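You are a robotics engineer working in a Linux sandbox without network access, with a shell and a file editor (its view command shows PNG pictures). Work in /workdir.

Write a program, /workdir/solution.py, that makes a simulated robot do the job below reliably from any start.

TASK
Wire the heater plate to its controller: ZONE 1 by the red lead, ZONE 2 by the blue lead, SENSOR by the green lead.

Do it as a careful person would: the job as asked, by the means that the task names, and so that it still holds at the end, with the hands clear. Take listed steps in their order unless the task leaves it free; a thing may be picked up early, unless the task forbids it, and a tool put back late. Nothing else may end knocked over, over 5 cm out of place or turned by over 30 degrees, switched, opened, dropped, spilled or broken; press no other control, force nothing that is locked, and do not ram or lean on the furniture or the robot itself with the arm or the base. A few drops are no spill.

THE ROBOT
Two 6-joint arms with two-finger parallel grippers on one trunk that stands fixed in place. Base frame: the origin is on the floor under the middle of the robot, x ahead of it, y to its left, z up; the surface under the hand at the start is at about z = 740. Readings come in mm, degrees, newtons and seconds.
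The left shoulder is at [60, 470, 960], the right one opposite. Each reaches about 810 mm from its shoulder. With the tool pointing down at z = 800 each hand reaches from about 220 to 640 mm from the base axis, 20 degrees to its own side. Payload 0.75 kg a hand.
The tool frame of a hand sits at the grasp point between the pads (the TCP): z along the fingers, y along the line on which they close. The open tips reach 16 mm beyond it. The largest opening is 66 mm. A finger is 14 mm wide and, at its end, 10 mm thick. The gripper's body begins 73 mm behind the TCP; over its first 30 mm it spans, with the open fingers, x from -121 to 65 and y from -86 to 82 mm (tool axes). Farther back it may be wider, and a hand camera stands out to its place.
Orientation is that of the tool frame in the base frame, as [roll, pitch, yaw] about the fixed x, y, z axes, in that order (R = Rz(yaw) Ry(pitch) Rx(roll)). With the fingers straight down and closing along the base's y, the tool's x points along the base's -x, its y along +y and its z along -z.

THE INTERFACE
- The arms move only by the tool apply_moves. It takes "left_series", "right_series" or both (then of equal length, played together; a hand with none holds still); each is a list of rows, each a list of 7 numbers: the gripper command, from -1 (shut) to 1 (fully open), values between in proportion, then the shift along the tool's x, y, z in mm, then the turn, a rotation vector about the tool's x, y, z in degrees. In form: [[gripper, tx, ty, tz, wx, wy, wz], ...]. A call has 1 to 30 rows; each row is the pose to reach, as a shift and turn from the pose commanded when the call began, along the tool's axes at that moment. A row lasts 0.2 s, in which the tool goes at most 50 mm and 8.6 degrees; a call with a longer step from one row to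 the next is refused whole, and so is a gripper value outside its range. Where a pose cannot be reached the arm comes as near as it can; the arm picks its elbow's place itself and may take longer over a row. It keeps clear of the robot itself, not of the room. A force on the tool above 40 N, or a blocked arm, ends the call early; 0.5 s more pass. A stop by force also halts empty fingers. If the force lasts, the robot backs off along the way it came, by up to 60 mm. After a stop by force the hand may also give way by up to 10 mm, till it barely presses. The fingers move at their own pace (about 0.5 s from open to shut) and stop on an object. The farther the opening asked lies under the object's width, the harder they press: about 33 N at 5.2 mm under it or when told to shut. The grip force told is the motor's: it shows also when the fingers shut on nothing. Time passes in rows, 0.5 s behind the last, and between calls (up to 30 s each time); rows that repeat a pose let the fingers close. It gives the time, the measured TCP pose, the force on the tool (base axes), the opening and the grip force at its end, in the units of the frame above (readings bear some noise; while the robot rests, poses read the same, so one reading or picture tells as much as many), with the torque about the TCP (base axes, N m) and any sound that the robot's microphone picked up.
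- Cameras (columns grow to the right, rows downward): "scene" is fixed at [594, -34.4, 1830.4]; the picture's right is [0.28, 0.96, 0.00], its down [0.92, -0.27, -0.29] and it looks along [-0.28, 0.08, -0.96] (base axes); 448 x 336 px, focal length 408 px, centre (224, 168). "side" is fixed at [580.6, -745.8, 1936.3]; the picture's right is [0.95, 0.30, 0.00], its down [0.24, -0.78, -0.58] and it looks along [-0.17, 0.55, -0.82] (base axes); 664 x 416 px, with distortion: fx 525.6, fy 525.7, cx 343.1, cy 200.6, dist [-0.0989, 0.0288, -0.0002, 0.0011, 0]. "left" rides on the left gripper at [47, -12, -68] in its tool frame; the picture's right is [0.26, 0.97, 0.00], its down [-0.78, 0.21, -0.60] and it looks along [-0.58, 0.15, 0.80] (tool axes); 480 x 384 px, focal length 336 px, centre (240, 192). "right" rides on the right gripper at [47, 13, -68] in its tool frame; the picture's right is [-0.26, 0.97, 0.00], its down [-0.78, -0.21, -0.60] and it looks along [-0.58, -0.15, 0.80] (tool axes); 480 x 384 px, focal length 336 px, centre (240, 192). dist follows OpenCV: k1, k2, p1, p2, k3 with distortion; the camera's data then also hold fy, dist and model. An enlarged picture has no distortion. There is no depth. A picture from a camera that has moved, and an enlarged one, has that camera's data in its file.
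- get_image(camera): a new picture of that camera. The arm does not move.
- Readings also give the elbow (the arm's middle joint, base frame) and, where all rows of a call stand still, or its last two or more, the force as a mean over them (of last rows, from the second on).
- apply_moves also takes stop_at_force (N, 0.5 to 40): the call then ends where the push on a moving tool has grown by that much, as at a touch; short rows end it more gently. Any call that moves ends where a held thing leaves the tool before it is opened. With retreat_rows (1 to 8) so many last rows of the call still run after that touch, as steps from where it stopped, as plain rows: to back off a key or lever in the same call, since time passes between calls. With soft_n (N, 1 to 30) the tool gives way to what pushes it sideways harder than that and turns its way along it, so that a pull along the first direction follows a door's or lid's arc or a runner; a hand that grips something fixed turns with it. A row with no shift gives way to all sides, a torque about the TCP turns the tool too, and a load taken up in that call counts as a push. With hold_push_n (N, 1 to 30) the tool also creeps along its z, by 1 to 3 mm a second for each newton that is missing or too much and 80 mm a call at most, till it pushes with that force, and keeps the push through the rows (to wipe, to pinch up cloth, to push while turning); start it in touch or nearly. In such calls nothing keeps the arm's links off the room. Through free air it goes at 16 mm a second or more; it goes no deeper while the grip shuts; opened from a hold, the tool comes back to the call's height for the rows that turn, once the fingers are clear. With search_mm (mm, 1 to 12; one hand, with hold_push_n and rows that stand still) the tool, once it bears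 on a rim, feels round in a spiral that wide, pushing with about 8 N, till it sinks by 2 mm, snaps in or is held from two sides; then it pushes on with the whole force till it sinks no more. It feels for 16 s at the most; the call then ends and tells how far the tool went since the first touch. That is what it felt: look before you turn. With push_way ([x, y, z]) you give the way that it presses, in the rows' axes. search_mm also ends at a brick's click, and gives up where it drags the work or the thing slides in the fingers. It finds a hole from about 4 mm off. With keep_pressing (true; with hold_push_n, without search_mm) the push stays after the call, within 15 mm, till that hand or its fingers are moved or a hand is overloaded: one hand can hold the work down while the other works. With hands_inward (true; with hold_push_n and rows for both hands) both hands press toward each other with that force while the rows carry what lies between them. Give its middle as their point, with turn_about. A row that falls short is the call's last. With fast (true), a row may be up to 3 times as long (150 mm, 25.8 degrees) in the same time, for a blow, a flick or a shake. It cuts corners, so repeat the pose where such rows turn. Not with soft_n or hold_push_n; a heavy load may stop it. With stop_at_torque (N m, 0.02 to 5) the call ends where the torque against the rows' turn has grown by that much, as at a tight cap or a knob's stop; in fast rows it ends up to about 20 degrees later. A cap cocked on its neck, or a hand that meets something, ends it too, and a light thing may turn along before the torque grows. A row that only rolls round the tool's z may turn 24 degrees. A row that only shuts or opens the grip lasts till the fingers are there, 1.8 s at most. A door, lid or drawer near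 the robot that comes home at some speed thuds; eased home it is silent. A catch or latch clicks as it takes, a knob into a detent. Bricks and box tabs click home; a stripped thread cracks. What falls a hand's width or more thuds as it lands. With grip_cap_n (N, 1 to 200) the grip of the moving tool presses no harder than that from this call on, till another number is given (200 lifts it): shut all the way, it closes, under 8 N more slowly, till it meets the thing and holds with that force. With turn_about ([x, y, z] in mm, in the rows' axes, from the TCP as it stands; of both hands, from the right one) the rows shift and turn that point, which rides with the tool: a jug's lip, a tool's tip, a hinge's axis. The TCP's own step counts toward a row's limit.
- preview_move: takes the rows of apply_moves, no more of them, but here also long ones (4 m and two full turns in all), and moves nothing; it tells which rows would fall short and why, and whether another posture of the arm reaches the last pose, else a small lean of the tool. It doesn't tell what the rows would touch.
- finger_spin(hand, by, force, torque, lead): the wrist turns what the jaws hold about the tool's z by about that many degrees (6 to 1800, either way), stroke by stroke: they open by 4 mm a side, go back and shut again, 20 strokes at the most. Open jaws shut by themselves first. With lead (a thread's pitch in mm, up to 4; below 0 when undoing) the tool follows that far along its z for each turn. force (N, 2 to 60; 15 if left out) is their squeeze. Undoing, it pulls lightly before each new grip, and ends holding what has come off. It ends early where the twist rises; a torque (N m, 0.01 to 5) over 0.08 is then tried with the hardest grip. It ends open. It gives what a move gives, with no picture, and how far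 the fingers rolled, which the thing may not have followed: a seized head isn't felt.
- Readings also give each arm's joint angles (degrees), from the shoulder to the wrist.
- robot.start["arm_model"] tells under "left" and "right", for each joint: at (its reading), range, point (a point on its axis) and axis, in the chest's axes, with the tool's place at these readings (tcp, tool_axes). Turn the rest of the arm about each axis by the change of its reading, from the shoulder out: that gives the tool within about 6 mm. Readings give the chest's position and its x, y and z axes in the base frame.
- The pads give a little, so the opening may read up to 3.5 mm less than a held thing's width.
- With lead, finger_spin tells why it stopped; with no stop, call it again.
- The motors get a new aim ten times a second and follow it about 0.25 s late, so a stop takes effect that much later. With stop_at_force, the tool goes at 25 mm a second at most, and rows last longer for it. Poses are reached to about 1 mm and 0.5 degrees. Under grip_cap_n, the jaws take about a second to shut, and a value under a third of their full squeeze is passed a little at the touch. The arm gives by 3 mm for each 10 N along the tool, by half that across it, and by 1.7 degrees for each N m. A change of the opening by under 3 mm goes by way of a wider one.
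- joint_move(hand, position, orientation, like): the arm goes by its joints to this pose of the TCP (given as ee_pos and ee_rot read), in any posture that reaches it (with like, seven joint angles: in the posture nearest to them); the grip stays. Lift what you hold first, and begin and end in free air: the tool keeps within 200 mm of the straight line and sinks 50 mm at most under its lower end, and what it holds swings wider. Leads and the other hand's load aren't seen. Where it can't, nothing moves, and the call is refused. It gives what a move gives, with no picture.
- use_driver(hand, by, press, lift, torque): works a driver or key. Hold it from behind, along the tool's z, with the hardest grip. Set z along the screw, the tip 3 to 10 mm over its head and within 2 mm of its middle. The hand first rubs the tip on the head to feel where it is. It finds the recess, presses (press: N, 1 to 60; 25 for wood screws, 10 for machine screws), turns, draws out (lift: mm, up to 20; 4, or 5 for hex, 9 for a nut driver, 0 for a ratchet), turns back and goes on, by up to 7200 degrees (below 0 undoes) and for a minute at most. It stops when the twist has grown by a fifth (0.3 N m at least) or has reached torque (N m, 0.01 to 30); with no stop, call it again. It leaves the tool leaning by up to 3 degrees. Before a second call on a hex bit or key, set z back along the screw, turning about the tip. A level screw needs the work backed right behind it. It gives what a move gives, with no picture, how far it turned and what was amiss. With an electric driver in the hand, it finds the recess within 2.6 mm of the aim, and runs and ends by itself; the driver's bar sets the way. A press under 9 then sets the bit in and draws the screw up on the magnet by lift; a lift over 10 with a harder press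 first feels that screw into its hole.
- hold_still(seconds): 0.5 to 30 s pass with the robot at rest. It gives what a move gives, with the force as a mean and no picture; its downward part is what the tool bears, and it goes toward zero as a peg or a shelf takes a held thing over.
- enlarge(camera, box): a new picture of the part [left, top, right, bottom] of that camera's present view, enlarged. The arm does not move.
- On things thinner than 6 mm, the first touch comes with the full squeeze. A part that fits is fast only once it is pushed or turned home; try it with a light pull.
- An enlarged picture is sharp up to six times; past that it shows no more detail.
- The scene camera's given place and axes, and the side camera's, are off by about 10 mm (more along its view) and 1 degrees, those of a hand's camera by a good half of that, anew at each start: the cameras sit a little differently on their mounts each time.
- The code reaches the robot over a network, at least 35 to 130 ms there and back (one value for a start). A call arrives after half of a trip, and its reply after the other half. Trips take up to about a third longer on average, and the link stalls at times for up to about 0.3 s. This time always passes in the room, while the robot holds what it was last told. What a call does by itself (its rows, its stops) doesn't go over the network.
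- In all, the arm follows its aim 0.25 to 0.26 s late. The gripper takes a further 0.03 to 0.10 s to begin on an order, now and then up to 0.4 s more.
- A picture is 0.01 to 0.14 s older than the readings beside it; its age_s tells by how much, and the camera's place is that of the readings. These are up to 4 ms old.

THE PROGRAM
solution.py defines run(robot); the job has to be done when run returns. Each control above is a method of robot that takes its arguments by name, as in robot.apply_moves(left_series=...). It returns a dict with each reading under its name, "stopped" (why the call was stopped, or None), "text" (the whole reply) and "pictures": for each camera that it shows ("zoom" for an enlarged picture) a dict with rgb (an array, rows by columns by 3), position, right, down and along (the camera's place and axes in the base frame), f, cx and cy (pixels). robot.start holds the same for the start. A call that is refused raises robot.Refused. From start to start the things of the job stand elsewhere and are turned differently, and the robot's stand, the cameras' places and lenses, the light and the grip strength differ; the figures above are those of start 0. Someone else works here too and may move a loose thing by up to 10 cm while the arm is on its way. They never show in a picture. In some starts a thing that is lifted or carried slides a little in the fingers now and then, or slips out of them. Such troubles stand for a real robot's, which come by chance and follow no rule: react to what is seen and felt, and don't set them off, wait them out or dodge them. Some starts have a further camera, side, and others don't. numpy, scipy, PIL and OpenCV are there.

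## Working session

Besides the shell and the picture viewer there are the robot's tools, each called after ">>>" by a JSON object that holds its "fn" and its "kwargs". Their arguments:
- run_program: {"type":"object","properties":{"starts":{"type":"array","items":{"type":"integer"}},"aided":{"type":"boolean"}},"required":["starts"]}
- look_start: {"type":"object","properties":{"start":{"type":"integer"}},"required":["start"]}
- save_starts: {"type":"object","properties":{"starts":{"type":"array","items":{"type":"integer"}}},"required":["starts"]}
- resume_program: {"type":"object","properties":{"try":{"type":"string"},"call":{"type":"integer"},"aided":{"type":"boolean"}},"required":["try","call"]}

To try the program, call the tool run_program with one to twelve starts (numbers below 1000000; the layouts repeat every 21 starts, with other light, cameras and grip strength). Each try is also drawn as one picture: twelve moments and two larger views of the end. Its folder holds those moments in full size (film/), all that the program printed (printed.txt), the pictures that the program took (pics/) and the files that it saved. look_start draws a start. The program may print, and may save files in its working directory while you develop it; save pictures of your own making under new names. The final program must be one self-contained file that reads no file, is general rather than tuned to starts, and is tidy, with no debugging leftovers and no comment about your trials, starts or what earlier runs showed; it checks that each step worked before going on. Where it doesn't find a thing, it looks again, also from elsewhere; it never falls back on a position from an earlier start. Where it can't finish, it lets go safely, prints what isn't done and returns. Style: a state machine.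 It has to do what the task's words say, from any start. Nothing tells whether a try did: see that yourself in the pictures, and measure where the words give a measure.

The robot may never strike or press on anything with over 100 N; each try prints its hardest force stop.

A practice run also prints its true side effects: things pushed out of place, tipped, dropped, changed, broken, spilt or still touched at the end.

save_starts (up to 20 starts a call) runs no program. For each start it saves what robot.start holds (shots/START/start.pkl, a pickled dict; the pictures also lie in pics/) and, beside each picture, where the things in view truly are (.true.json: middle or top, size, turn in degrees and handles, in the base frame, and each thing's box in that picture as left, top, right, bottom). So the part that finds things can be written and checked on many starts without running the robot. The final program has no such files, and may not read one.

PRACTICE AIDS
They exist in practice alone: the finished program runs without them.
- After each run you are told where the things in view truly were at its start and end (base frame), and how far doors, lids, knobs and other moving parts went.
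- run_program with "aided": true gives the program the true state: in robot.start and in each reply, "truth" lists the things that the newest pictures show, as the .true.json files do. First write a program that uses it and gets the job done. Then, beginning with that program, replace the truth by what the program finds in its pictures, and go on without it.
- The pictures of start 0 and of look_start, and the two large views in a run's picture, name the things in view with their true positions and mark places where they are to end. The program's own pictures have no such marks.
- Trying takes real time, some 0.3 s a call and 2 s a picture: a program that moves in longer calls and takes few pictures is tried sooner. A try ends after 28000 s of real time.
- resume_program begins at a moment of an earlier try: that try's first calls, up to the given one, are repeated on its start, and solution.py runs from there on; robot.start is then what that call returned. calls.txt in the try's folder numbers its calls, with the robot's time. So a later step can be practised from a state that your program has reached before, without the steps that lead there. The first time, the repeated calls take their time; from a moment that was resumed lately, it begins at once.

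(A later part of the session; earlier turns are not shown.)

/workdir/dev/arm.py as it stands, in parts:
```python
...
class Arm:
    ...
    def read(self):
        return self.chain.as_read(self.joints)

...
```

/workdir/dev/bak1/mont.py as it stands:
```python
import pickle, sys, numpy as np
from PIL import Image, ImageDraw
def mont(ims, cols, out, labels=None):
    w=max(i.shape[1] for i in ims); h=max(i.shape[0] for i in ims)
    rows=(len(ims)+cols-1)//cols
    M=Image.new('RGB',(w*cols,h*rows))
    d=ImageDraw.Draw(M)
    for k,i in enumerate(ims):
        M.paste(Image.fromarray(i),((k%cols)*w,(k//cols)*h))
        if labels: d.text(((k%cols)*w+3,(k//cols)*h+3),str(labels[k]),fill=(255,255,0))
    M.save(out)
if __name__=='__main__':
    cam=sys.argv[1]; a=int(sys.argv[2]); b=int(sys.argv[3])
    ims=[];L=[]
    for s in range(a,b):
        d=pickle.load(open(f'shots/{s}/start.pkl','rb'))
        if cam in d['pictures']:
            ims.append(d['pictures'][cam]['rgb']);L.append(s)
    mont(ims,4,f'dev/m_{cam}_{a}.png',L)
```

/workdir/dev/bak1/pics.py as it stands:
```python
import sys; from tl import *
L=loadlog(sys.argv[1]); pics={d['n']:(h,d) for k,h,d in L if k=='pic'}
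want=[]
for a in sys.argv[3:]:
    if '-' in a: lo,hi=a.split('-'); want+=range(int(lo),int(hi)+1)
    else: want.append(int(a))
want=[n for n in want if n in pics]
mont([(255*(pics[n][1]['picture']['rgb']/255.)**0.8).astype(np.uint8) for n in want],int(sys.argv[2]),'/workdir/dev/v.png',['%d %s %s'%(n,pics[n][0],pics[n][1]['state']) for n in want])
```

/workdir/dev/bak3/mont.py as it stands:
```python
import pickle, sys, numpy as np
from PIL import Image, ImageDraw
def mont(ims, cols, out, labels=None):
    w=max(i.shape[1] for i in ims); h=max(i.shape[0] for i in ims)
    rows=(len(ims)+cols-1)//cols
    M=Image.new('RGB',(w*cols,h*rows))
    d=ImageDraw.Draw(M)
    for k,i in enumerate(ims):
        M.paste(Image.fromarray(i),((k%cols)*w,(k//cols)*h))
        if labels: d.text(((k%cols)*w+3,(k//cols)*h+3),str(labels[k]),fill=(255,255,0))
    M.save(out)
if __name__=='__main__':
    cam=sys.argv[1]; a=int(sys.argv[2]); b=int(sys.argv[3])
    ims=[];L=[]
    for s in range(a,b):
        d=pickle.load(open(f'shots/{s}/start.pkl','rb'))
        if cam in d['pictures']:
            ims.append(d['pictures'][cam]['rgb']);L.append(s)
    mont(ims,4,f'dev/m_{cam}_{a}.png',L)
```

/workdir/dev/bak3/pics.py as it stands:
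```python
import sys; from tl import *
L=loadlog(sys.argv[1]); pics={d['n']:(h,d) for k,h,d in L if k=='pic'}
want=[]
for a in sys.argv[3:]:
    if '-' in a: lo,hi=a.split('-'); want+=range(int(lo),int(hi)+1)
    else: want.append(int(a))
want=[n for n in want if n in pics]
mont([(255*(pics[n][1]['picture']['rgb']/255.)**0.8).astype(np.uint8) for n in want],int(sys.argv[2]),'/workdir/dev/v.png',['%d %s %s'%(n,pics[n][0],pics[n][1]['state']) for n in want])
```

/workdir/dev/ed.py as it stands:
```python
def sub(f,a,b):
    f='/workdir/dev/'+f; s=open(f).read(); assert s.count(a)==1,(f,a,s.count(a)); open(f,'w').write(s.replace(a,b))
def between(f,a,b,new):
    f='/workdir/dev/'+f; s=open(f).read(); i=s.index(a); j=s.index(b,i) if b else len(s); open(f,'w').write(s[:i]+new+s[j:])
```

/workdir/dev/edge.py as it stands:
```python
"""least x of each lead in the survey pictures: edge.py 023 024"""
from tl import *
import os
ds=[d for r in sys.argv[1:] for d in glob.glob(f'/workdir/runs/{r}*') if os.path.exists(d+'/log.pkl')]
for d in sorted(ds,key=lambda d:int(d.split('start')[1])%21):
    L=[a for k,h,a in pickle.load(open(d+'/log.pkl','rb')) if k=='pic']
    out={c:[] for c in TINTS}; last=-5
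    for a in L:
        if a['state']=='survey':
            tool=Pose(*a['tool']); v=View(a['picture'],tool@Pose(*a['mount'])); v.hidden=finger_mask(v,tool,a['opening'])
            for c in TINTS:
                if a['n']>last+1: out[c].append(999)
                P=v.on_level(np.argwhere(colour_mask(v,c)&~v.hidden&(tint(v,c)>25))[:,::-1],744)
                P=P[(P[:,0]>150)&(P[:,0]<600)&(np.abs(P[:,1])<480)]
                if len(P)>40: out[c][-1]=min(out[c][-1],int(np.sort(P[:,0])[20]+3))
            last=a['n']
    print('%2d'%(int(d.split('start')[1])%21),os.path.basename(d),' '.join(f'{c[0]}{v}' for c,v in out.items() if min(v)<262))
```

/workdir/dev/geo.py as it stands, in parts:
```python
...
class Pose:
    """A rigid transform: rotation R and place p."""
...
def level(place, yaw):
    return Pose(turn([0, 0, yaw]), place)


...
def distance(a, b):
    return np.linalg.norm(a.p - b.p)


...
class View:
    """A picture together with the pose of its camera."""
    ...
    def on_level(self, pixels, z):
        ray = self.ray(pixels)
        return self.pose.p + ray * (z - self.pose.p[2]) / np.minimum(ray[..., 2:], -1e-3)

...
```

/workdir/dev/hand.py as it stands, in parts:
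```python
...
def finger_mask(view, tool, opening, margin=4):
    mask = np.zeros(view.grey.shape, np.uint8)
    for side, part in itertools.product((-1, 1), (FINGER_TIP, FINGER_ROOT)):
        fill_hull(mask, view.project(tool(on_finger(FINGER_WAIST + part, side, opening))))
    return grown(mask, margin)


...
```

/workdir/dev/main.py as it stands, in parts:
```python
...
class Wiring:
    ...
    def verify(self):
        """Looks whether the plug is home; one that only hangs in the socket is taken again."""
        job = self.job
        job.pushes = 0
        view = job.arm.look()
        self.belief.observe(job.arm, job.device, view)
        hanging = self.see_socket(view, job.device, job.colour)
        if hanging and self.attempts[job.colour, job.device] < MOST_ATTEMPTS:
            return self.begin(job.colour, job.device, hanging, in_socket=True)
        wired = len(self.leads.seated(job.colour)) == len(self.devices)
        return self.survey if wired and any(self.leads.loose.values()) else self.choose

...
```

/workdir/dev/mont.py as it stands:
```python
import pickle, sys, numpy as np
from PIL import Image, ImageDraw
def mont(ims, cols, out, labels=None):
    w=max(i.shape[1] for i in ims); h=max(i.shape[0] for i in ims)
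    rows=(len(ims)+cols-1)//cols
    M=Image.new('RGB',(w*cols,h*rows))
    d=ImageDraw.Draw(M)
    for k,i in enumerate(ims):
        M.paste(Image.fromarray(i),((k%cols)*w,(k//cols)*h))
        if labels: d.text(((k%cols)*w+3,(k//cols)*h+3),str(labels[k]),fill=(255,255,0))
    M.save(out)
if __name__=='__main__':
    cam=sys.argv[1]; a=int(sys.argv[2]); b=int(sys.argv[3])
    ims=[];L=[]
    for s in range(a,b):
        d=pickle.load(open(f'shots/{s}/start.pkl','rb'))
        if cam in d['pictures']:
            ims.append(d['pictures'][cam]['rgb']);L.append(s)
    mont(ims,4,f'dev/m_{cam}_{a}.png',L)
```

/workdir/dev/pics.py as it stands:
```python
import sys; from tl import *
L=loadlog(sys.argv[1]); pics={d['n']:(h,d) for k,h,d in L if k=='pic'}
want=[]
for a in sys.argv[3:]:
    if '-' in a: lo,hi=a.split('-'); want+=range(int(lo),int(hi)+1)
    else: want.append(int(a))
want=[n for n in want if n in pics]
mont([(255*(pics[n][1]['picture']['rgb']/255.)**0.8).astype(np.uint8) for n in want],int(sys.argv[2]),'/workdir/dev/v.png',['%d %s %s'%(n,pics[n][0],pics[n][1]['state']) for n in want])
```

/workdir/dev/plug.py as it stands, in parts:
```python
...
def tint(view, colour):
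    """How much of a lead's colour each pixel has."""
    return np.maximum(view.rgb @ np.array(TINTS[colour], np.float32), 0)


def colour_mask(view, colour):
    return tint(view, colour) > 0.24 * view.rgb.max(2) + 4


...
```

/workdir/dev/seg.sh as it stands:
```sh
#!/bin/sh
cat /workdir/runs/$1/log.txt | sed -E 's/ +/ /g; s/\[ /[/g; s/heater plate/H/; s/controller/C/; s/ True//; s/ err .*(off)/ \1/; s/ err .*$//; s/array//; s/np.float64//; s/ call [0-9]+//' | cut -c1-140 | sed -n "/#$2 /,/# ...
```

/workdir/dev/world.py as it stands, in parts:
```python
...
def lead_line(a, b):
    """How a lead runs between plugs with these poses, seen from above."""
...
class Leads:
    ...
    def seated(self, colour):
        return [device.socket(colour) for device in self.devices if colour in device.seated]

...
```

>>> {"fn": "run_program", "kwargs": {"starts": [42,44,47,48,50,51,52,53,54,56,59,60], "aided": true}}

```text
start 42: the program ran to its end; ended at 471 s after 314 calls; force stops 1, the hardest at 40 N; side effects: none; picture: runs/035_start42/film.png
truly, at the start (base frame, mm): red lead middle [464.0, 121.0, 744.0]; red plug middle [530.0, 389.0, 749.0], turned -46.0 degrees; red plug middle [475.0, -154.0, 749.0], turned -146.0 degrees; blue lead middle [299.0, 73.0, 744.0]; blue plug middle [342.0, 346.0, 749.0], turned -41.0 degrees; blue plug middle [335.0, -200.0, 749.0], turned -141.0 degrees; green lead middle [353.0, -79.0, 748.0]; green plug middle [435.0, 186.0, 749.0], turned -48.0 degrees; green plug middle [358.0, -354.0, 749.0], turned -148.0 degrees; heat controller middle [583.0, 199.0, 805.0], turned -78.0 degrees
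truly, at the end (base frame, mm): red lead middle [409.0, 28.0, 760.0]; red plug middle [481.0, 240.0, 785.0], turned -77.0 degrees; red plug middle [560.0, -152.0, 785.0], turned -93.0 degrees; blue lead middle [397.0, 28.0, 764.0]; blue plug middle [494.0, 179.0, 785.0], turned -77.0 degrees; blue plug middle [566.0, -29.0, 785.0], turned -92.0 degrees; green lead middle [394.0, -12.0, 769.0]; green plug middle [508.0, 119.0, 785.0], turned -78.0 degrees; green plug middle [563.0, -91.0, 785.0], turned -92.0 degrees; heat controller middle [583.0, 199.0, 805.0], turned -78.0 degrees
pics 103 {'hover': 8, 'grip': 8, 'set_down': 2, 'push': 6, 'inspect': 1}

start 44: the program ran to its end; ended at 415 s after 291 calls; force stops 0; side effects: none; picture: runs/035_start44/film.png
truly, at the start (base frame, mm): red lead middle [427.0, -19.0, 744.0]; red plug middle [453.0, 256.0, 749.0], turned -37.0 degrees; red plug middle [479.0, -290.0, 749.0], turned -137.0 degrees; blue lead middle [337.0, 50.0, 744.0]; blue plug middle [376.0, 323.0, 749.0], turned -40.0 degrees; blue plug middle [377.0, -223.0, 749.0], turned -140.0 degrees; green lead middle [248.0, 80.0, 744.0]; green plug middle [285.0, 353.0, 749.0], turned -39.0 degrees; green plug middle [290.0, -192.0, 749.0], turned -139.0 degrees; heater plate middle [583.0, -44.0, 781.0], turned -86.0 degrees
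truly, at the end (base frame, mm): red lead middle [394.0, 84.0, 760.0]; red plug middle [537.0, 282.0, 785.0], turned -85.0 degrees; red plug middle [460.0, -114.0, 785.0], turned -85.0 degrees; blue lead middle [357.0, 126.0, 761.0]; blue plug middle [543.0, 221.0, 785.0], turned -85.0 degrees; blue plug middle [453.0, 10.0, 784.0], turned -85.0 degrees; green lead middle [360.0, 66.0, 769.0]; green plug middle [548.0, 159.0, 785.0], turned -85.0 degrees; green plug middle [456.0, -52.0, 785.0], turned -86.0 degrees; heat controller middle [634.0, 228.0, 805.0], turned -85.0 degrees
pics 93 {'hover': 7, 'grip': 7, 'push': 6, 'recover': 2, 'inspect': 1}

start 47: the program ran to its end; ended at 563 s after 382 calls; force stops 1, the hardest at 54 N; side effects: none; picture: runs/035_start47/film.png
truly, at the start (base frame, mm): red lead middle [307.0, 210.0, 744.0]; red plug middle [287.0, 485.0, 749.0], turned -28.0 degrees; red plug middle [404.0, -48.0, 749.0], turned -128.0 degrees; blue lead middle [393.0, 0.0, 744.0]; blue plug middle [466.0, 266.0, 749.0], turned -47.0 degrees; blue plug middle [397.0, -275.0, 749.0], turned -147.0 degrees; green lead middle [258.0, 117.0, 744.0]; green plug middle [317.0, 386.0, 750.0], turned -44.0 degrees; green plug middle [278.0, -158.0, 749.0], turned -144.0 degrees; heat controller middle [629.0, 289.0, 805.0], turned -71.0 degrees
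truly, at the end (base frame, mm): red lead middle [423.0, 119.0, 760.0]; red plug middle [523.0, 317.0, 784.0], turned -71.0 degrees; red plug middle [545.0, -66.0, 785.0], turned -119.0 degrees; blue lead middle [434.0, 143.0, 762.0]; blue plug middle [543.0, 259.0, 784.0], turned -71.0 degrees; blue plug middle [606.0, 42.0, 785.0], turned -119.0 degrees; green lead middle [429.0, 100.0, 764.0]; green plug middle [564.0, 201.0, 785.0], turned -72.0 degrees; green plug middle [576.0, -12.0, 785.0], turned -119.0 degrees; heat controller middle [629.0, 289.0, 805.0], turned -71.0 degrees
pics 122 {'hover': 9, 'grip': 8, 'set_down': 2, 'push': 7, 'recover': 1, 'find_lead': 1, 'draw': 1, 'inspect': 1}

start 48: the program ran to its end; ended at 477 s after 342 calls; force stops 0; side effects: none; picture: runs/035_start48/film.png
truly, at the start (base frame, mm): red lead middle [412.0, 169.0, 744.0]; red plug middle [455.0, 442.0, 749.0], turned -41.0 degrees; red plug middle [448.0, -104.0, 749.0], turned -141.0 degrees; blue lead middle [370.0, 36.0, 744.0]; blue plug middle [442.0, 302.0, 750.0], turned -47.0 degrees; blue plug middle [376.0, -239.0, 749.0], turned -147.0 degrees; green lead middle [265.0, 123.0, 744.0]; green plug middle [320.0, 394.0, 749.0], turned -43.0 degrees; green plug middle [289.0, -151.0, 749.0], turned -143.0 degrees; heat controller middle [607.0, 272.0, 805.0], turned -114.0 degrees
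truly, at the end (base frame, mm): red lead middle [457.0, 153.0, 770.0]; red plug middle [548.0, 365.0, 785.0], turned -111.0 degrees; red plug middle [503.0, -79.0, 785.0], turned -84.0 degrees; blue lead middle [373.0, 192.0, 762.0]; blue plug middle [523.0, 309.0, 785.0], turned -114.0 degrees; blue plug middle [485.0, 43.0, 784.0], turned -82.0 degrees; green lead middle [365.0, 130.0, 766.0]; green plug middle [498.0, 253.0, 785.0], turned -115.0 degrees; green plug middle [495.0, -18.0, 785.0], turned -82.0 degrees; heat controller middle [607.0, 272.0, 805.0], turned -114.0 degrees
pics 107 {'hover': 7, 'grip': 7, 'set_down': 1, 'push': 8, 'inspect': 1}

start 50: the program ran to its end; ended at 438 s after 304 calls; force stops 0; side effects: none; picture: runs/035_start50/film.png
truly, at the start (base frame, mm): red lead middle [490.0, 57.0, 744.0]; red plug middle [577.0, 319.0, 749.0], turned -50.0 degrees; red plug middle [481.0, -218.0, 749.0], turned -150.0 degrees; blue lead middle [344.0, 20.0, 744.0]; blue plug middle [373.0, 295.0, 749.0], turned -36.0 degrees; blue plug middle [402.0, -250.0, 749.0], turned -136.0 degrees; green lead middle [319.0, -134.0, 744.0]; green plug middle [313.0, 144.0, 749.0], turned -27.0 degrees; green plug middle [413.0, -392.0, 749.0], turned -129.0 degrees; heat controller middle [638.0, 97.0, 805.0], turned -70.0 degrees
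truly, at the end (base frame, mm): red lead middle [428.0, -94.0, 761.0]; red plug middle [531.0, 124.0, 785.0], turned -71.0 degrees; red plug middle [547.0, -273.0, 785.0], turned -84.0 degrees; blue lead middle [399.0, -61.0, 764.0]; blue plug middle [552.0, 65.0, 785.0], turned -70.0 degrees; blue plug middle [534.0, -150.0, 785.0], turned -84.0 degrees; green lead middle [415.0, -122.0, 767.0]; green plug middle [574.0, 7.0, 785.0], turned -69.0 degrees; green plug middle [541.0, -212.0, 785.0], turned -84.0 degrees
pics 99 {'hover': 7, 'grip': 7, 'set_down': 1, 'push': 7, 'inspect': 1}

start 51: the program ran to its end; ended at 729 s after 499 calls; force stops 1, the hardest at 40 N; side effects: none; picture: runs/035_start51/film.png
truly, at the start (base frame, mm): red lead middle [449.0, -63.0, 745.0]; red plug middle [452.0, 217.0, 749.0], turned -31.0 degrees; red plug middle [533.0, -321.0, 749.0], turned -131.0 degrees; blue lead middle [337.0, -50.0, 744.0]; blue plug middle [377.0, 223.0, 749.0], turned -40.0 degrees; blue plug middle [377.0, -323.0, 749.0], turned -140.0 degrees; green lead middle [234.0, -28.0, 744.0]; green plug middle [267.0, 245.0, 749.0], turned -39.0 degrees; green plug middle [279.0, -300.0, 749.0], turned -139.0 degrees; heat controller middle [585.0, 116.0, 805.0], turned -80.0 degrees; heater plate middle [578.0, -148.0, 781.0], turned -92.0 degrees
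truly, at the end (base frame, mm): red lead middle [349.0, -37.0, 763.0]; red plug middle [485.0, 161.0, 785.0], turned -80.0 degrees; red plug middle [449.0, -206.0, 785.0], turned -92.0 degrees; blue lead middle [327.0, 7.0, 762.0]; blue plug middle [495.0, 100.0, 785.0], turned -80.0 degrees; blue plug middle [453.0, -82.0, 784.0], turned -90.0 degrees; green lead middle [332.0, -44.0, 765.0]; green plug middle [505.0, 38.0, 784.0], turned -80.0 degrees; green plug middle [451.0, -144.0, 784.0], turned -90.0 degrees; heater plate middle [578.0, -148.0, 781.0], turned -92.0 degrees; heat controller middle [585.0, 116.0, 805.0], turned -80.0 degrees
pics 159 {'search': 3, 'hover': 10, 'grip': 10, 'set_down': 2, 'push': 8, 'recover': 2, 'find_lead': 4, 'draw': 2, 'inspect': 1}

start 52: the program ran to its end; ended at 511 s after 348 calls; force stops 0; side effects: none; picture: runs/035_start52/film.png
truly, at the start (base frame, mm): red lead middle [446.0, -90.0, 744.0]; red plug middle [456.0, 185.0, 749.0], turned -34.0 degrees; red plug middle [514.0, -358.0, 749.0], turned -134.0 degrees; blue lead middle [316.0, 108.0, 744.0]; blue plug middle [372.0, 378.0, 749.0], turned -44.0 degrees; blue plug middle [339.0, -166.0, 749.0], turned -143.0 degrees; green lead middle [261.0, -73.0, 744.0]; green plug middle [283.0, 202.0, 749.0], turned -36.0 degrees; green plug middle [317.0, -342.0, 749.0], turned -136.0 degrees; heat controller middle [607.0, 166.0, 805.0], turned -87.0 degrees; heater plate middle [599.0, -77.0, 781.0], turned -90.0 degrees
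truly, at the end (base frame, mm): red lead middle [371.0, 42.0, 759.0]; red plug middle [511.0, 222.0, 784.0], turned -87.0 degrees; red plug middle [472.0, -138.0, 785.0], turned -90.0 degrees; blue lead middle [347.0, 80.0, 762.0]; blue plug middle [516.0, 161.0, 784.0], turned -88.0 degrees; blue plug middle [473.0, -14.0, 785.0], turned -90.0 degrees; green lead middle [348.0, 15.0, 767.0]; green plug middle [519.0, 99.0, 785.0], turned -87.0 degrees; green plug middle [473.0, -76.0, 785.0], turned -90.0 degrees; heat controller middle [607.0, 166.0, 805.0], turned -87.0 degrees
pics 112 {'search': 1, 'hover': 8, 'grip': 8, 'set_down': 1, 'push': 7, 'recover': 1, 'find_lead': 1, 'inspect': 1}

start 53: the program ran to its end; ended at 414 s after 287 calls; force stops 1, the hardest at 40 N; side effects: none; picture: runs/035_start53/film.png
truly, at the start (base frame, mm): red lead middle [439.0, 131.0, 743.0]; red plug middle [464.0, 403.0, 749.0], turned -42.0 degrees; red plug middle [446.0, -143.0, 749.0], turned -142.0 degrees; blue lead middle [387.0, 50.0, 744.0]; blue plug middle [427.0, 323.0, 750.0], turned -40.0 degrees; blue plug middle [427.0, -223.0, 749.0], turned -140.0 degrees; green lead middle [305.0, 96.0, 744.0]; green plug middle [346.0, 368.0, 749.0], turned -40.0 degrees; green plug middle [342.0, -177.0, 749.0], turned -140.0 degrees
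truly, at the end (base frame, mm): red lead middle [483.0, 56.0, 759.0]; red plug middle [528.0, 289.0, 784.0], turned -83.0 degrees; red plug middle [620.0, -148.0, 785.0], turned -93.0 degrees; blue lead middle [445.0, 75.0, 763.0]; blue plug middle [535.0, 227.0, 785.0], turned -83.0 degrees; blue plug middle [626.0, -24.0, 785.0], turned -93.0 degrees; green lead middle [446.0, 18.0, 764.0]; green plug middle [542.0, 166.0, 785.0], turned -83.0 degrees; green plug middle [624.0, -86.0, 785.0], turned -92.0 degrees; heat controller middle [626.0, 238.0, 805.0], turned -83.0 degrees
pics 90 {'hover': 6, 'grip': 6, 'push': 7, 'inspect': 1}

start 54: the program ran to its end; ended at 510 s after 357 calls; force stops 1, the hardest at 40 N; side effects: none; picture: runs/035_start54/film.png
truly, at the start (base frame, mm): red lead middle [480.0, 221.0, 743.0]; red plug middle [530.0, 492.0, 749.0], turned -44.0 degrees; red plug middle [495.0, -53.0, 749.0], turned -144.0 degrees; blue lead middle [468.0, 134.0, 748.0]; blue plug middle [475.0, 414.0, 750.0], turned -32.0 degrees; blue plug middle [547.0, -127.0, 749.0], turned -132.0 degrees; green lead middle [301.0, 95.0, 744.0]; green plug middle [340.0, 368.0, 749.0], turned -40.0 degrees; green plug middle [340.0, -178.0, 749.0], turned -140.0 degrees; heat controller middle [635.0, 307.0, 805.0], turned -73.0 degrees
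truly, at the end (base frame, mm): red lead middle [459.0, 110.0, 762.0]; red plug middle [530.0, 339.0, 785.0], turned -73.0 degrees; red plug middle [595.0, -87.0, 785.0], turned -100.0 degrees; blue lead middle [445.0, 124.0, 765.0]; blue plug middle [547.0, 280.0, 785.0], turned -73.0 degrees; blue plug middle [617.0, 35.0, 785.0], turned -100.0 degrees; green lead middle [445.0, 80.0, 764.0]; green plug middle [566.0, 220.0, 785.0], turned -73.0 degrees; green plug middle [606.0, -26.0, 785.0], turned -101.0 degrees; heat controller middle [635.0, 307.0, 805.0], turned -73.0 degrees
pics 117 {'hover': 9, 'grip': 9, 'set_down': 2, 'push': 7, 'recover': 2, 'inspect': 1}

start 56: the program ran to its end; ended at 505 s after 333 calls; force stops 0; side effects: none; picture: runs/035_start56/film.png
truly, at the start (base frame, mm): red lead middle [366.0, 175.0, 746.0]; red plug middle [337.0, 447.0, 749.0], turned -29.0 degrees; red plug middle [442.0, -89.0, 749.0], turned -129.0 degrees; blue lead middle [337.0, 100.0, 744.0]; blue plug middle [376.0, 373.0, 749.0], turned -40.0 degrees; blue plug middle [377.0, -173.0, 749.0], turned -140.0 degrees; green lead middle [248.0, 104.0, 744.0]; green plug middle [307.0, 373.0, 749.0], turned -44.0 degrees; green plug middle [268.0, -171.0, 749.0], turned -144.0 degrees; heat controller middle [618.0, 251.0, 805.0], turned -107.0 degrees
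truly, at the end (base frame, mm): red lead middle [444.0, 157.0, 763.0]; red plug middle [548.0, 337.0, 785.0], turned -107.0 degrees; red plug middle [562.0, -52.0, 785.0], turned -108.0 degrees; blue lead middle [426.0, 179.0, 764.0]; blue plug middle [530.0, 278.0, 785.0], turned -107.0 degrees; blue plug middle [601.0, 66.0, 785.0], turned -108.0 degrees; green lead middle [408.0, 124.0, 763.0]; green plug middle [512.0, 218.0, 785.0], turned -106.0 degrees; green plug middle [581.0, 7.0, 785.0], turned -108.0 degrees; heat controller middle [618.0, 251.0, 805.0], turned -107.0 degrees
pics 105 {'hover': 9, 'grip': 9, 'set_down': 3, 'push': 6, 'inspect': 1}

start 59: the program ran to its end; ended at 480 s after 335 calls; force stops 0; side effects: none; picture: runs/035_start59/film.png
truly, at the start (base frame, mm): red lead middle [354.0, 174.0, 744.0]; red plug middle [346.0, 449.0, 749.0], turned -30.0 degrees; red plug middle [439.0, -89.0, 749.0], turned -130.0 degrees; blue lead middle [434.0, -75.0, 747.0]; blue plug middle [433.0, 202.0, 749.0], turned -31.0 degrees; blue plug middle [523.0, -336.0, 749.0], turned -131.0 degrees; green lead middle [292.0, 77.0, 744.0]; green plug middle [364.0, 343.0, 750.0], turned -47.0 degrees; green plug middle [298.0, -198.0, 749.0], turned -147.0 degrees; heater plate middle [603.0, -69.0, 781.0], turned -90.0 degrees; heat controller middle [616.0, 195.0, 805.0], turned -93.0 degrees
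truly, at the end (base frame, mm): red lead middle [397.0, 76.0, 758.0]; red plug middle [528.0, 261.0, 785.0], turned -93.0 degrees; red plug middle [475.0, -131.0, 785.0], turned -90.0 degrees; blue lead middle [359.0, 120.0, 763.0]; blue plug middle [523.0, 200.0, 786.0], turned -94.0 degrees; blue plug middle [476.0, -7.0, 784.0], turned -90.0 degrees; green lead middle [354.0, 42.0, 763.0]; green plug middle [521.0, 138.0, 785.0], turned -93.0 degrees; green plug middle [477.0, -69.0, 784.0], turned -90.0 degrees; heat controller middle [616.0, 195.0, 805.0], turned -93.0 degrees
pics 109 {'hover': 8, 'grip': 8, 'set_down': 2, 'push': 7, 'inspect': 1}

start 60: the program ran to its end; ended at 534 s after 358 calls; force stops 0; side effects: none; picture: runs/035_start60/film.png
truly, at the start (base frame, mm): red lead middle [367.0, 127.0, 744.0]; red plug middle [446.0, 391.0, 749.0], turned -49.0 degrees; red plug middle [366.0, -149.0, 749.0], turned -149.0 degrees; blue lead middle [397.0, -72.0, 744.0]; blue plug middle [441.0, 200.0, 749.0], turned -41.0 degrees; blue plug middle [432.0, -345.0, 749.0], turned -141.0 degrees; green lead middle [243.0, -11.0, 744.0]; green plug middle [299.0, 259.0, 749.0], turned -44.0 degrees; green plug middle [265.0, -286.0, 749.0], turned -144.0 degrees; heat controller middle [626.0, 138.0, 805.0], turned -109.0 degrees
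truly, at the end (base frame, mm): red lead middle [467.0, 27.0, 764.0]; red plug middle [560.0, 226.0, 785.0], turned -108.0 degrees; red plug middle [544.0, -204.0, 785.0], turned -98.0 degrees; blue lead middle [410.0, 56.0, 763.0]; blue plug middle [540.0, 167.0, 785.0], turned -108.0 degrees; blue plug middle [557.0, -81.0, 784.0], turned -97.0 degrees; green lead middle [399.0, -3.0, 762.0]; green plug middle [520.0, 109.0, 785.0], turned -109.0 degrees; green plug middle [551.0, -142.0, 785.0], turned -97.0 degrees
pics 117 {'hover': 10, 'grip': 9, 'set_down': 3, 'push': 6, 'inspect': 1}
```

```bash
cd /workdir/dev; for s in 47 51 52 54 60 42 53; do python3 an.py 035_start$s | cut -c1-330; done; python3 edge.py 035
```

```text
035_start47 
  [red C #12] h(L 22 16 0 0) push snap 
  [red H #24] h(R 28 0 0 0) push snap 
  [blue H #38] h(R 22 0 0 0) SET_DOWN@43 h(R 16 0 0 0) SET_DOWN@50 h(L 40 -16 0 0) push snap 
  [blue C #64] h(L 40 0 0 0) F40:descend RECOVER@66 FIND_LEAD@66 DRAW@66 h(L 22 0 0 0) push snap 
  [green C #92] h(L 28 0 0 0) push snap 
  [green H #104] h(R 22 -16 0 0) push push snap
035_start51 
  [red H #12] h(R 16 0 12 180) SET_DOWN@17 h(R 22 0 0 0) push snap 
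  [red C #31] h(L 45 0 0 0) push snap socket?verify@41 SEARCH@41 FIND_LEAD@43 DRAW@43 F40:draw RECOVER@43 FIND_LEAD@53 SEARCH@53 FIND_LEAD@59 SEARCH@59 FIND_LEAD@65 DRAW@65 h(L 22 0 0 0) push snap 
  [blue C #93] h(L 28 0 0 0) push push snap 
  [blue H #106] h(R 28 0 0 0) push snap 
  [green C #121] h(L 22 0 12 0) SET_DOWN@126 h(L 28 0 0 0) push snap 
  [green H #137] h(R 16 0 -12 0) THUD SLIP:carry RECOVER@142 h(R 16 0 0 0) push snap socket?inspect@157
035_start52 
  [blue H ASIDE #12] h(R 22 0 0 0) SET_DOWN@17 
  [red H #22] h(R 28 0 0 0) push snap 
  [red C #32] FIND_LEAD@31 SEARCH@31 h(L 40 0 0 0) push snap 
  [blue C #51] h(L 28 0 0 0) push snap 
  [blue H #61] h(R 28 0 0 0) THUD SLIP:carry RECOVER@66 h(R 34 0 0 0) push push snap 
  [green H #91] h(R 22 0 0 0) push snap 
  [green C #101] h(L 16 0 0 0) push snap
035_start54 
  [blue H ASIDE #12] h(R 34 16 0 0) SET_DOWN@17 
  [red C #22] h(L 4 0 -12 0) SET_DOWN@27 h(L 22 0 0 0) push snap 
  [red H #38] h(R 40 0 0 0) push snap 
  [blue H #53] h(L 40 0 0 0) push F40:push snap 
  [blue C #63] h(L 40 16 0 0) push snap 
  [green C #79] h(L 28 0 0 0) held?grip@84 RECOVER@84 SLIP:recover RECOVER@84 h(L 28 0 0 0) push push snap 
  [green H #104] h(R 28 0 0 0) push snap
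035_start60 
  [blue C ASIDE #12] h(L 22 0 0 0) SET_DOWN@17 
  [red C #22] h(L 28 0 0 0) push snap 
  [red H #34] h(R 28 0 0 0) 
  [blue H ASIDE #36] h(R 22 0 0 0) SET_DOWN@41 
  [red H #46] h(R 28 0 0 0) push snap 
  [blue H #60] h(R 28 0 0 0) push snap 
  [blue C #72] h(L 22 0 0 0) wedge@73 push snap 
  [green C #88] h(L 22 0 0 0) push snap 
  [green H #99] h(R 10 0 -12 0) SET_DOWN@104 h(R 28 0 0 0) push snap
035_start42 
  [green C ASIDE #12] h(L 34 0 0 0) SET_DOWN@18 
  [red C #23] h(L 16 0 -12 180) SET_DOWN@28 h(L 22 0 0 0) push snap 
  [red H #39] h(R 28 0 0 0) push snap 
  [blue H #54] h(R 28 0 0 0) push F40:push snap 
  [blue C #65] h(L 28 0 0 0) push snap 
  [green H #82] h(R 28 0 0 0) push snap 
  [green C #92] h(L 28 0 0 0) push snap
035_start53 
  [red C #13] h(L 40 0 0 0) push snap 
  [red H #23] h(R 40 0 0 0) wedge@24 push snap 
  [blue H #40] h(R 40 0 0 0) push F40:push push snap 
  [blue C #53] h(L 28 0 0 0) push snap 
  [green C #68] h(L 28 0 0 0) push snap 
  [green H #78] h(R 28 0 0 0) push snap
 0 035_start42 
 2 035_start44 b[326, 328, 321, 260] g[237, 239, 239, 240]
 5 035_start47 r[258, 344, 348, 352] g[237, 265, 269, 268]
 6 035_start48 g[252, 252, 253, 218]
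 8 035_start50 
 9 035_start51 r[433, 296, 184, 295, 295, 296] b[331, 328, 332, 332, 228, 229] g[229, 230, 230, 230, 231, 220]
10 035_start52 b[298, 322, 328, 314, 246] g[245, 244, 248, 248, 249]
11 035_start53 
12 035_start54 
14 035_start56 g[231, 231, 230]
17 035_start59 b[404, 272, 256, 192, 269] g[264, 264, 219, 191, 191]
18 035_start60 g[225, 224, 224, 226, 225]
```

```bash
cd /workdir/dev; ./seg.sh 035_start51 38 82 | grep -v "loose {}" | cut -c1-150; python3 pics.py 035_start51 3 39-43 49
```

```text
 #38 held 16.8 [-1.1 0.3 1.6] [0. -0.1 -0. ] q0.68 T[455. 156. 785.] y10 t-1
 #38 face 51/51 [519.4 102.8 784.5] 10.4 off [-19. 0.5 1. ]
 #39 held 16.8 [-1.1 0.3 1.6] [-0. -0.1 0. ] q0.70 T[469. 159. 782.] y10 t0
 #39 face 47/47 [519.5 102.7 784.5] 10.3 off [-4.9 1. -2.6]
 #40 held 16.8 [-1.2 0.3 1.6] [-0. -0.1 0.2] q0.71 T[468. 157. 785.] y10 t0
 #40 face 45/48 [519.6 102.6 784.5] 10.3 off [-5.8 -0.1 0.7]
PUSH 198s
 off [1.4 0. 0.7] F [-9. 11.7 5.8] 16.8 T[475. 159. 785.] y10 t0
 off [2.9 -0. 0.9] F [-10.7 11.6 6.3] 16.8 T[476. 159. 785.] y10 t-1
 off [5.1 -0.1 0.5] F [-14. 14.2 7.9] 16.8 T[479. 160. 785.] y10 t-1
 off [6.5 0.6 0.2] F [-18.6 16.9 9.5] 16.8 T[480. 160. 785.] y10 t-1
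 off [7.2 -0.2 -0. ] F [-20.5 17.4 10.1] 16.8 T[481. 160. 785.] y11 t0
 heard snap 
 off [10.5 0.7 0.2] F [-17.5 12.3 7.2] 16.8 T[484. 160. 785.] y11 t0
 off [10.8 0.1 0.6] F [-0.1 -0.6 -1.1] 16.8 T[484. 160. 785.] y11 t0
 #41 face 46/48 [519.9 102.4 784.5] 10.3
 #41 socket red False None q0.28 T[484. 160. 785.] y11 t0
SEARCH 207s red C 
 #42 loose {'g': [(281, 257, 51)]}
 #43 loose {'r': [(532, 166, 10)], 'b': [(394, 233, 49)], 'g': [(283, 255, 51)]}
FIND_LEAD 215s
PINCH 230s
 haul red left [40 0 0 0] [452.4 141.4 749.5] y32.5 t0.0 [-153.9 -89.8 10.4] opening 65.2 tool [299. 379.7 995. ]
 pinched 4.2 [-5.0, 4.5, 10.1] [430.5, 150.3, 756.5] time_s: 249.3 | left_ee_pos: [430.5, 150.3, 756.5] | left_ee_rot: [178.2, 40.0, -141.5]
DRAW 252s
 haul red left [40 0 0 0] [452.4 141.4 749.5] y32.5 t0.0 [-153.9 -89.8 10.4] opening 4.4 tool [433.2 151.7 777.3]
 heard None stopped in row 3 (left hand): the force on the tool passed its limit at 40 N (the readings
RECOVER 253s
SURVEY 257s
 #50 loose {'r': [(497, 162, -171)], 'b': [(394, 234, 49)], 'g': [(284, 256, 51)]}
 #51 loose {'g': [(282, 256, 51)]}
 #53 loose {'b': [(395, -334, -51)], 'g': [(293, -311, -48)]}
FIND_LEAD 274s
SEARCH 290s red C 
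 #58 loose {'g': [(282, 256, 51)]}
 #59 loose {'r': [(497, 162, -171)], 'b': [(393, 234, 49)], 'g': [(283, 256, 51)]}
FIND_LEAD 297s
SEARCH 311s red C 
 #64 loose {'g': [(282, 257, 51), (282, 257, 51)]}
 #65 loose {'r': [(528, 167, 8)], 'b': [(394, 234, 49)], 'g': [(283, 256, 51)]}
FIND_LEAD 319s
PINCH 333s
 haul red left [40 0 0 0] [449.8 144.1 749.5] y29.3 t0.0 [-154.4 -88.9 10.4] opening 66.0 tool [299.4 376.7 997.2]
 pinched 4.3 [-4.9, 5.5, 8.1] [426.0, 154.3, 756.7] time_s: 353.2 | left_ee_pos: [426.0, 154.3, 756.7] | left_ee_rot: [178.2, 40.1, -139.5] 
 heard pop 
DRAW 356s
 haul red left [40 0 0 0] [449.8 144.1 749.5] y29.3 t0.0 [-154.4 -88.9 10.4] opening 4.3 tool [408.3 134.9 789.4]
SURVEY 363s
 #72 loose {'r': [(327, 95, 1)], 'b': [(394, 234, 49)], 'g': [(283, 256, 51)]}
 #73 loose {'g': [(281, 257, 51)]}
 #74 loose {'r': [(322, 96, 0)]}
 #75 loose {'b': [(395, -334, -51)], 'g': [(293, -311, -48)]}
 #76 loose {'r': [(328, 94, 1)], 'g': [(284, 256, 51)]}
HOVER 386s left [22 0 0 0] None
 #77 plug [313.1 94.5 748.6] y1.4 t-3.5 miss [-66.5 -2.2 83.2] T[304. 97. 750.] y3 t-3
 #78 plug [311. 95.1 750.7] y1.2 t-2.7 miss [-8.7 -1.7 33.4] T[304. 97. 750.] y3 t-3
 #79 plug [311.1 93.9 751.6] y1.1 t-2.0 miss [-0. 0.2 14.4] T[304. 97. 750.] y3 t-3
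 #80 plug [311.1 94.4 751.4] y1.3 t-2.6 miss [-0.8 1.8 -0.7] T[304. 97. 750.] y3 t-3
 width 17.1
 #81 held 17.0 [0.7 0.5 0.4] [0. 0.9 0.9] q0.75 T[303. 99. 795.] y4 t-3
CARRY 398s
 #82 held 17.0 [0.7 0.4 0.5] [0. 0.8 0.8] q0.81 T[435. 162. 865.] y11 t-1
```

View /workdir/dev/v.png

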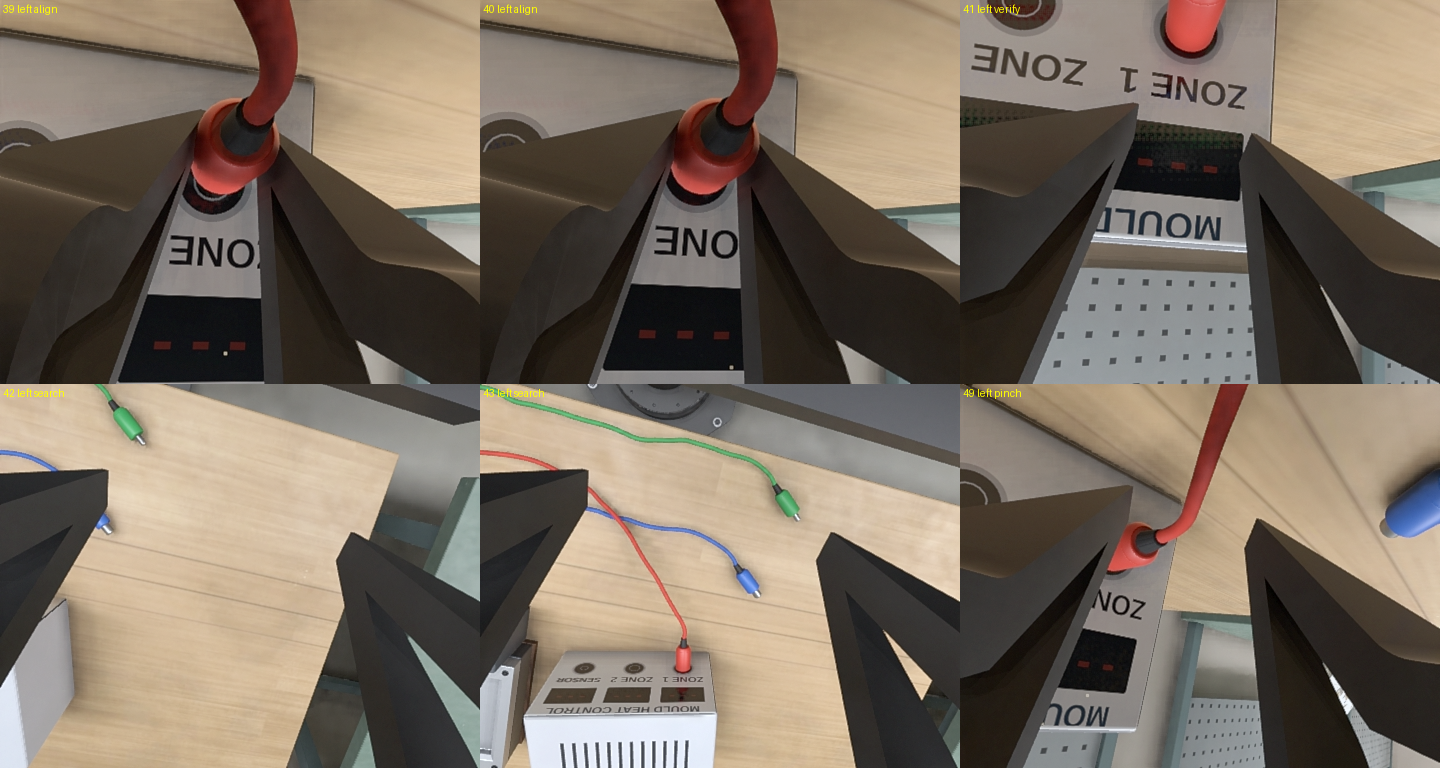

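```bash
cd /workdir/dev; python3 - <<'E'
from ed import *
sub('main.py','''        wired = len(self.leads.seated(job.colour)) == len(self.devices)
''','''        if job.colour not in job.device.seated:
            return self.inspect
        wired = len(self.leads.seated(job.colour)) == len(self.devices)
''')
sub('main.py','''"""Looks whether the plug is home; one that only hangs in the socket is taken again."""''','''"""Looks whether the plug is home. One that only hangs there is taken again; one not seen is looked for anew."""''')
E
python3 an.py 035_start59 | cut -c1-200; grep -n -E "^SURVEY" -A4 ../runs/035_start59/log.txt | grep -o "#[0-9]*" | tr '\n' ' '
```

```text
035_start59 
  [blue C ASIDE #12] h(L 22 0 0 0) SET_DOWN@17 
  [red C #22] h(L 22 0 0 0) push snap 
  [red H #35] h(R 28 16 0 0) push snap 
  [blue C #49] h(L 22 0 0 0) push snap 
  [green C ASIDE #60] h(L 34 0 0 0) SET_DOWN@65 
  [blue H #70] h(L 16 0 -12 0) push snap 
  [green H #86] h(R 16 0 0 0) push snap 
  [green C #96] h(L 22 0 0 0) push push snap
#8 #9 #10 #18 #19 #20 #45 #46 #47 #48 #66 #67 #68 #69 #82 #83 #84 #85 
```

```bash
cd /workdir/dev; python3 pics.py 035_start59 3 19 20 46 47 67 68 83 84 96
```

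```text
(no output)
```

View /workdir/dev/v.png

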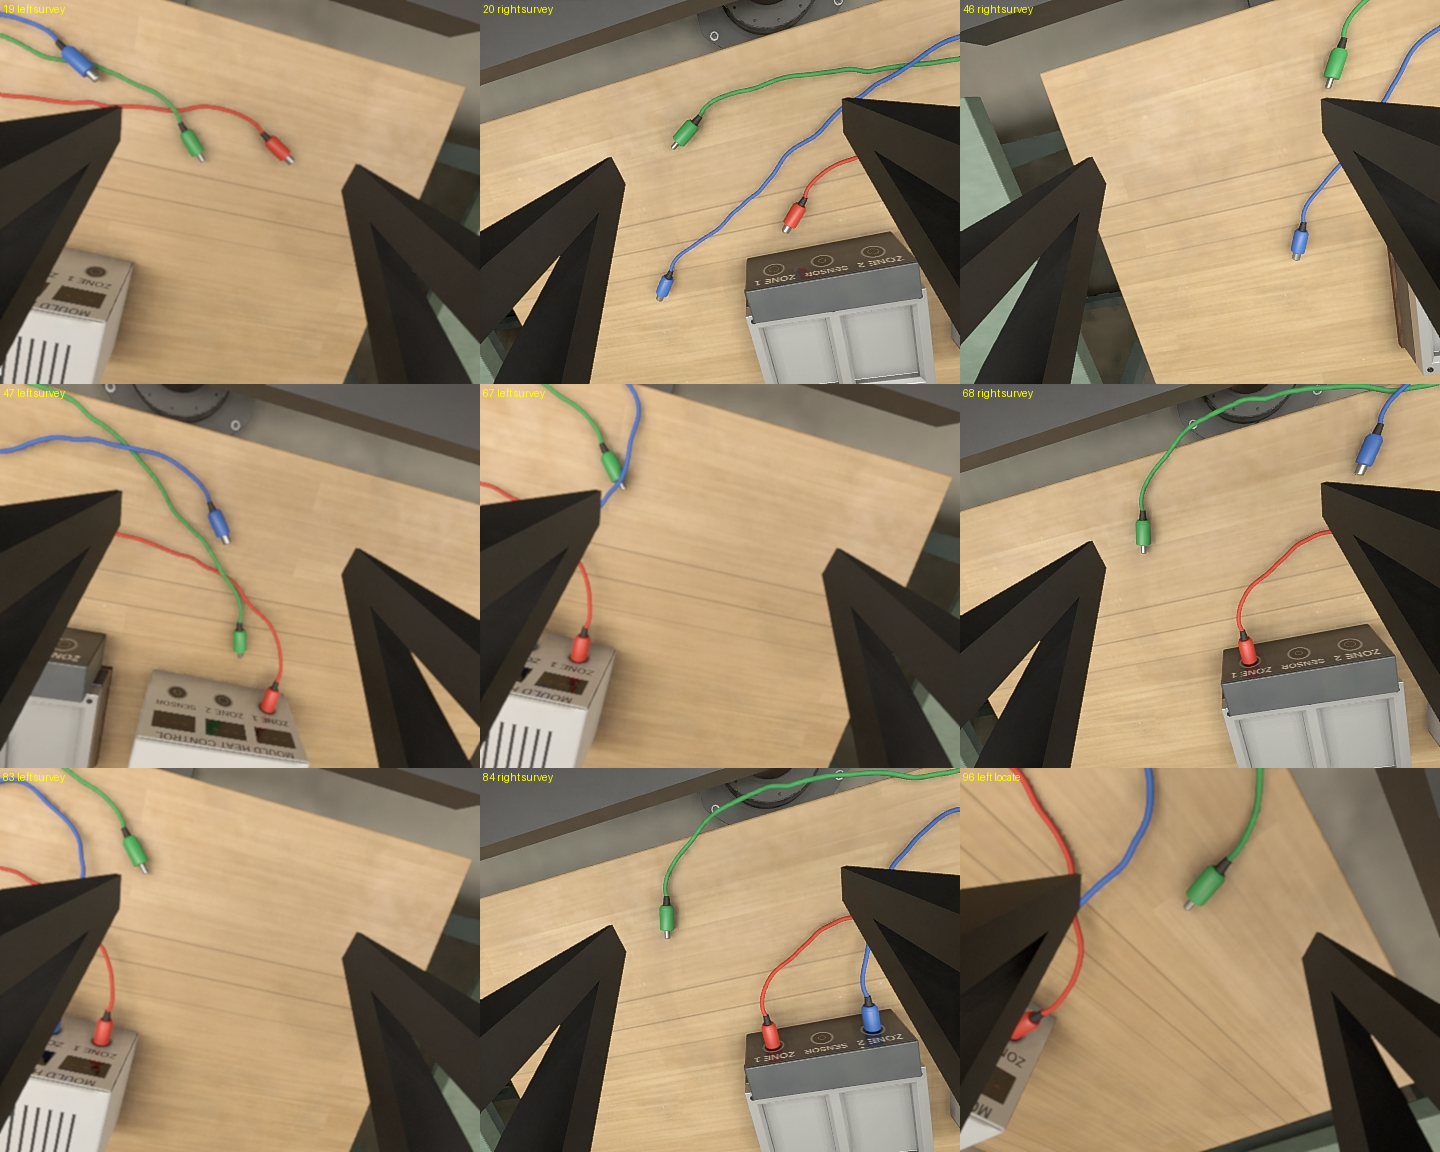

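```bash
cd /workdir/dev; cat > t45.py <<'E'
"""predicted least x of a lead after each set_down against the next survey"""
from tl import *
import os,re
for f in ('arm','world'): exec(open(f'/workdir/dev/{f}.py').read())
for d in sorted([d for r in sys.argv[1:] for d in glob.glob(f'/workdir/runs/{r}*')],key=lambda d:int(d.split('start')[1])%21):
    if not os.path.exists(d+'/log.pkl'): continue
    L=[a for k,h,a in pickle.load(open(d+'/log.pkl','rb')) if k=='pic']
    out=[]
    for i,a in enumerate(L):
        if a['state']=='survey' and L[i-1]['state']=='grip':
            c=L[i-1]['colour']; grp=list(itertools.takewhile(lambda b:b['state']=='survey',L[i:])); ends=[]; least=999
            for b in grp:
                for t in b['truth'] or []:
                    if t['name']==c+' plug':
                        p=level(t['centre'],t['yaw']+90)@Pose(p=(16,0,0))
                        if all(distance(p,q)>50 for q in ends): ends.append(p)
                tool=Pose(*b['tool']); v=View(b['picture'],tool@Pose(*b['mount'])); v.hidden=finger_mask(v,tool,b['opening'])
                P=v.on_level(np.argwhere(colour_mask(v,c)&~v.hidden&(tint(v,c)>25))[:,::-1],744); P=P[(P[:,0]>100)&(P[:,0]<600)&(np.abs(P[:,1])<480)]
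                if len(P)>40: least=min(least,int(np.sort(P[:,0])[20]+3))
            if len(ends)==2: out.append('%s %s pred %d seen %d'%(c[0],[(int(e.p[0]),int(e.p[1]),int(e.yaw)) for e in ends],lead_line(*ends)[:,0].min(),least))
    for o in out: print(int(d.split('start')[1])%21,os.path.basename(d),o)
E
python3 t45.py 035 025 024 023
```

```text
0 035_start42 g [(321, 239, 55), (361, -338, -52)] pred 250 seen 282
0 025_start21 g [(323, 237, 55), (363, -340, -51)] pred 251 seen 281
0 023_start0 g [(321, 237, 57), (362, -341, -52)] pred 253 seen 281
2 035_start44 b [(558, 222, 5), (385, -242, -48)] pred 313 seen 321
3 025_start24 b [(316, 197, 58), (412, -362, -49)] pred 248 seen 275
3 024_start3 b [(380, 314, 53), (394, -261, -58)] pred 285 seen 332
4 024_start4 b [(443, 362, 62), (337, -202, -73)] pred 275 seen 318
5 023_start5 b [(320, 300, 56), (406, -265, -59)] pred 246 seen 278
5 023_start26 b [(318, 297, 58), (406, -268, -59)] pred 248 seen 278
5 023_start26 b [(321, 498, 83), (619, 34, -29)] pred 309 seen 315
6 035_start48 b [(336, 306, 31), (389, -235, -46)] pred 240 seen 265
6 025_start27 b [(337, 330, 59), (383, -241, -57)] pred 256 seen 306
6 023_start6 b [(339, 303, 31), (388, -237, -46)] pred 231 seen 267
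8 035_start50 b [(397, 351, 48), (316, -212, -57)] pred 249 seen 277
8 025_start29 b [(384, 330, 55), (320, -237, -55)] pred 242 seen 280
8 025_start8 b [(382, 308, 55), (415, -264, -49)] pred 297 seen 328
8 025_start8 b [(379, 312, 52), (317, -240, -52)] pred 223 seen 277
9 035_start51 g [(521, 41, 10), (299, -359, -35)] pred 199 seen 220
9 024_start9 b [(376, 191, 55), (403, -383, -53)] pred 292 seen 332
9 024_start9 b [(378, 236, 53), (393, -333, -46)] pred 290 seen 329
9 024_start9 g [(521, 42, 10), (272, -324, -38)] pred 171 seen 197
10 035_start52 b [(372, 344, 55), (379, -232, -53)] pred 280 seen 322
10 035_start52 b [(531, 160, 3), (416, -284, -33)] pred 300 seen 314
10 024_start10 b [(370, 340, 53), (377, -233, -53)] pred 276 seen 322
12 035_start54 b [(481, 406, 57), (376, -89, -29)] pred 256 seen 281
12 035_start54 g [(353, 381, 53), (350, -190, -50)] pred 249 seen 291
12 023_start12 b [(487, 408, 46), (387, -90, -26)] pred 265 seen 283
15 025_start15 b [(324, 182, 56), (466, -360, -36)] pred 264 seen 275
15 024_start15 b [(322, 181, 56), (467, -357, -31)] pred 269 seen 270
15 024_start15 g [(320, 326, 65), (341, -257, -55)] pred 241 seen 283
16 024_start16 b [(312, 83, 59), (530, -422, -46)] pred 258 seen 277
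16 024_start16 g [(442, 261, 52), (296, -305, -71)] pred 262 seen 277
17 035_start59 b [(311, 215, 58), (520, -306, -38)] pred 264 seen 272
17 035_start59 g [(321, 266, 37), (318, -231, -17)] pred 175 seen 191
17 024_start17 b [(326, 213, 52), (526, -302, -36)] pred 269 seen 281
17 024_start17 g [(312, 307, 27), (314, -219, -35)] pred 185 seen 221
18 035_start60 b [(375, 179, 55), (443, -386, -48)] pred 301 seen 338
18 035_start60 b [(334, 249, 59), (380, -324, -53)] pred 257 seen 302
18 024_start18 b [(314, 156, 62), (449, -398, -53)] pred 257 seen 279
18 024_start18 b [(298, 186, 76), (426, -390, -63)] pred 263 seen 282
18 024_start18 b [(283, 223, 75), (409, -334, -56)] pred 224 seen 268
18 024_start18 b [(276, 262, 106), (573, -82, -6)] pred 289 seen 267
18 024_start18 g [(535, 103, -19), (268, -309, -63)] pred 230 seen 238
20 023_start20 b [(468, 225, 40), (346, -324, -53)] pred 287 seen 300
20 023_start20 b [(406, 296, 55), (344, -278, -57)] pred 277 seen 303
20 023_start20 b [(406, 284, 51), (365, -297, -63)] pred 296 seen 334
```

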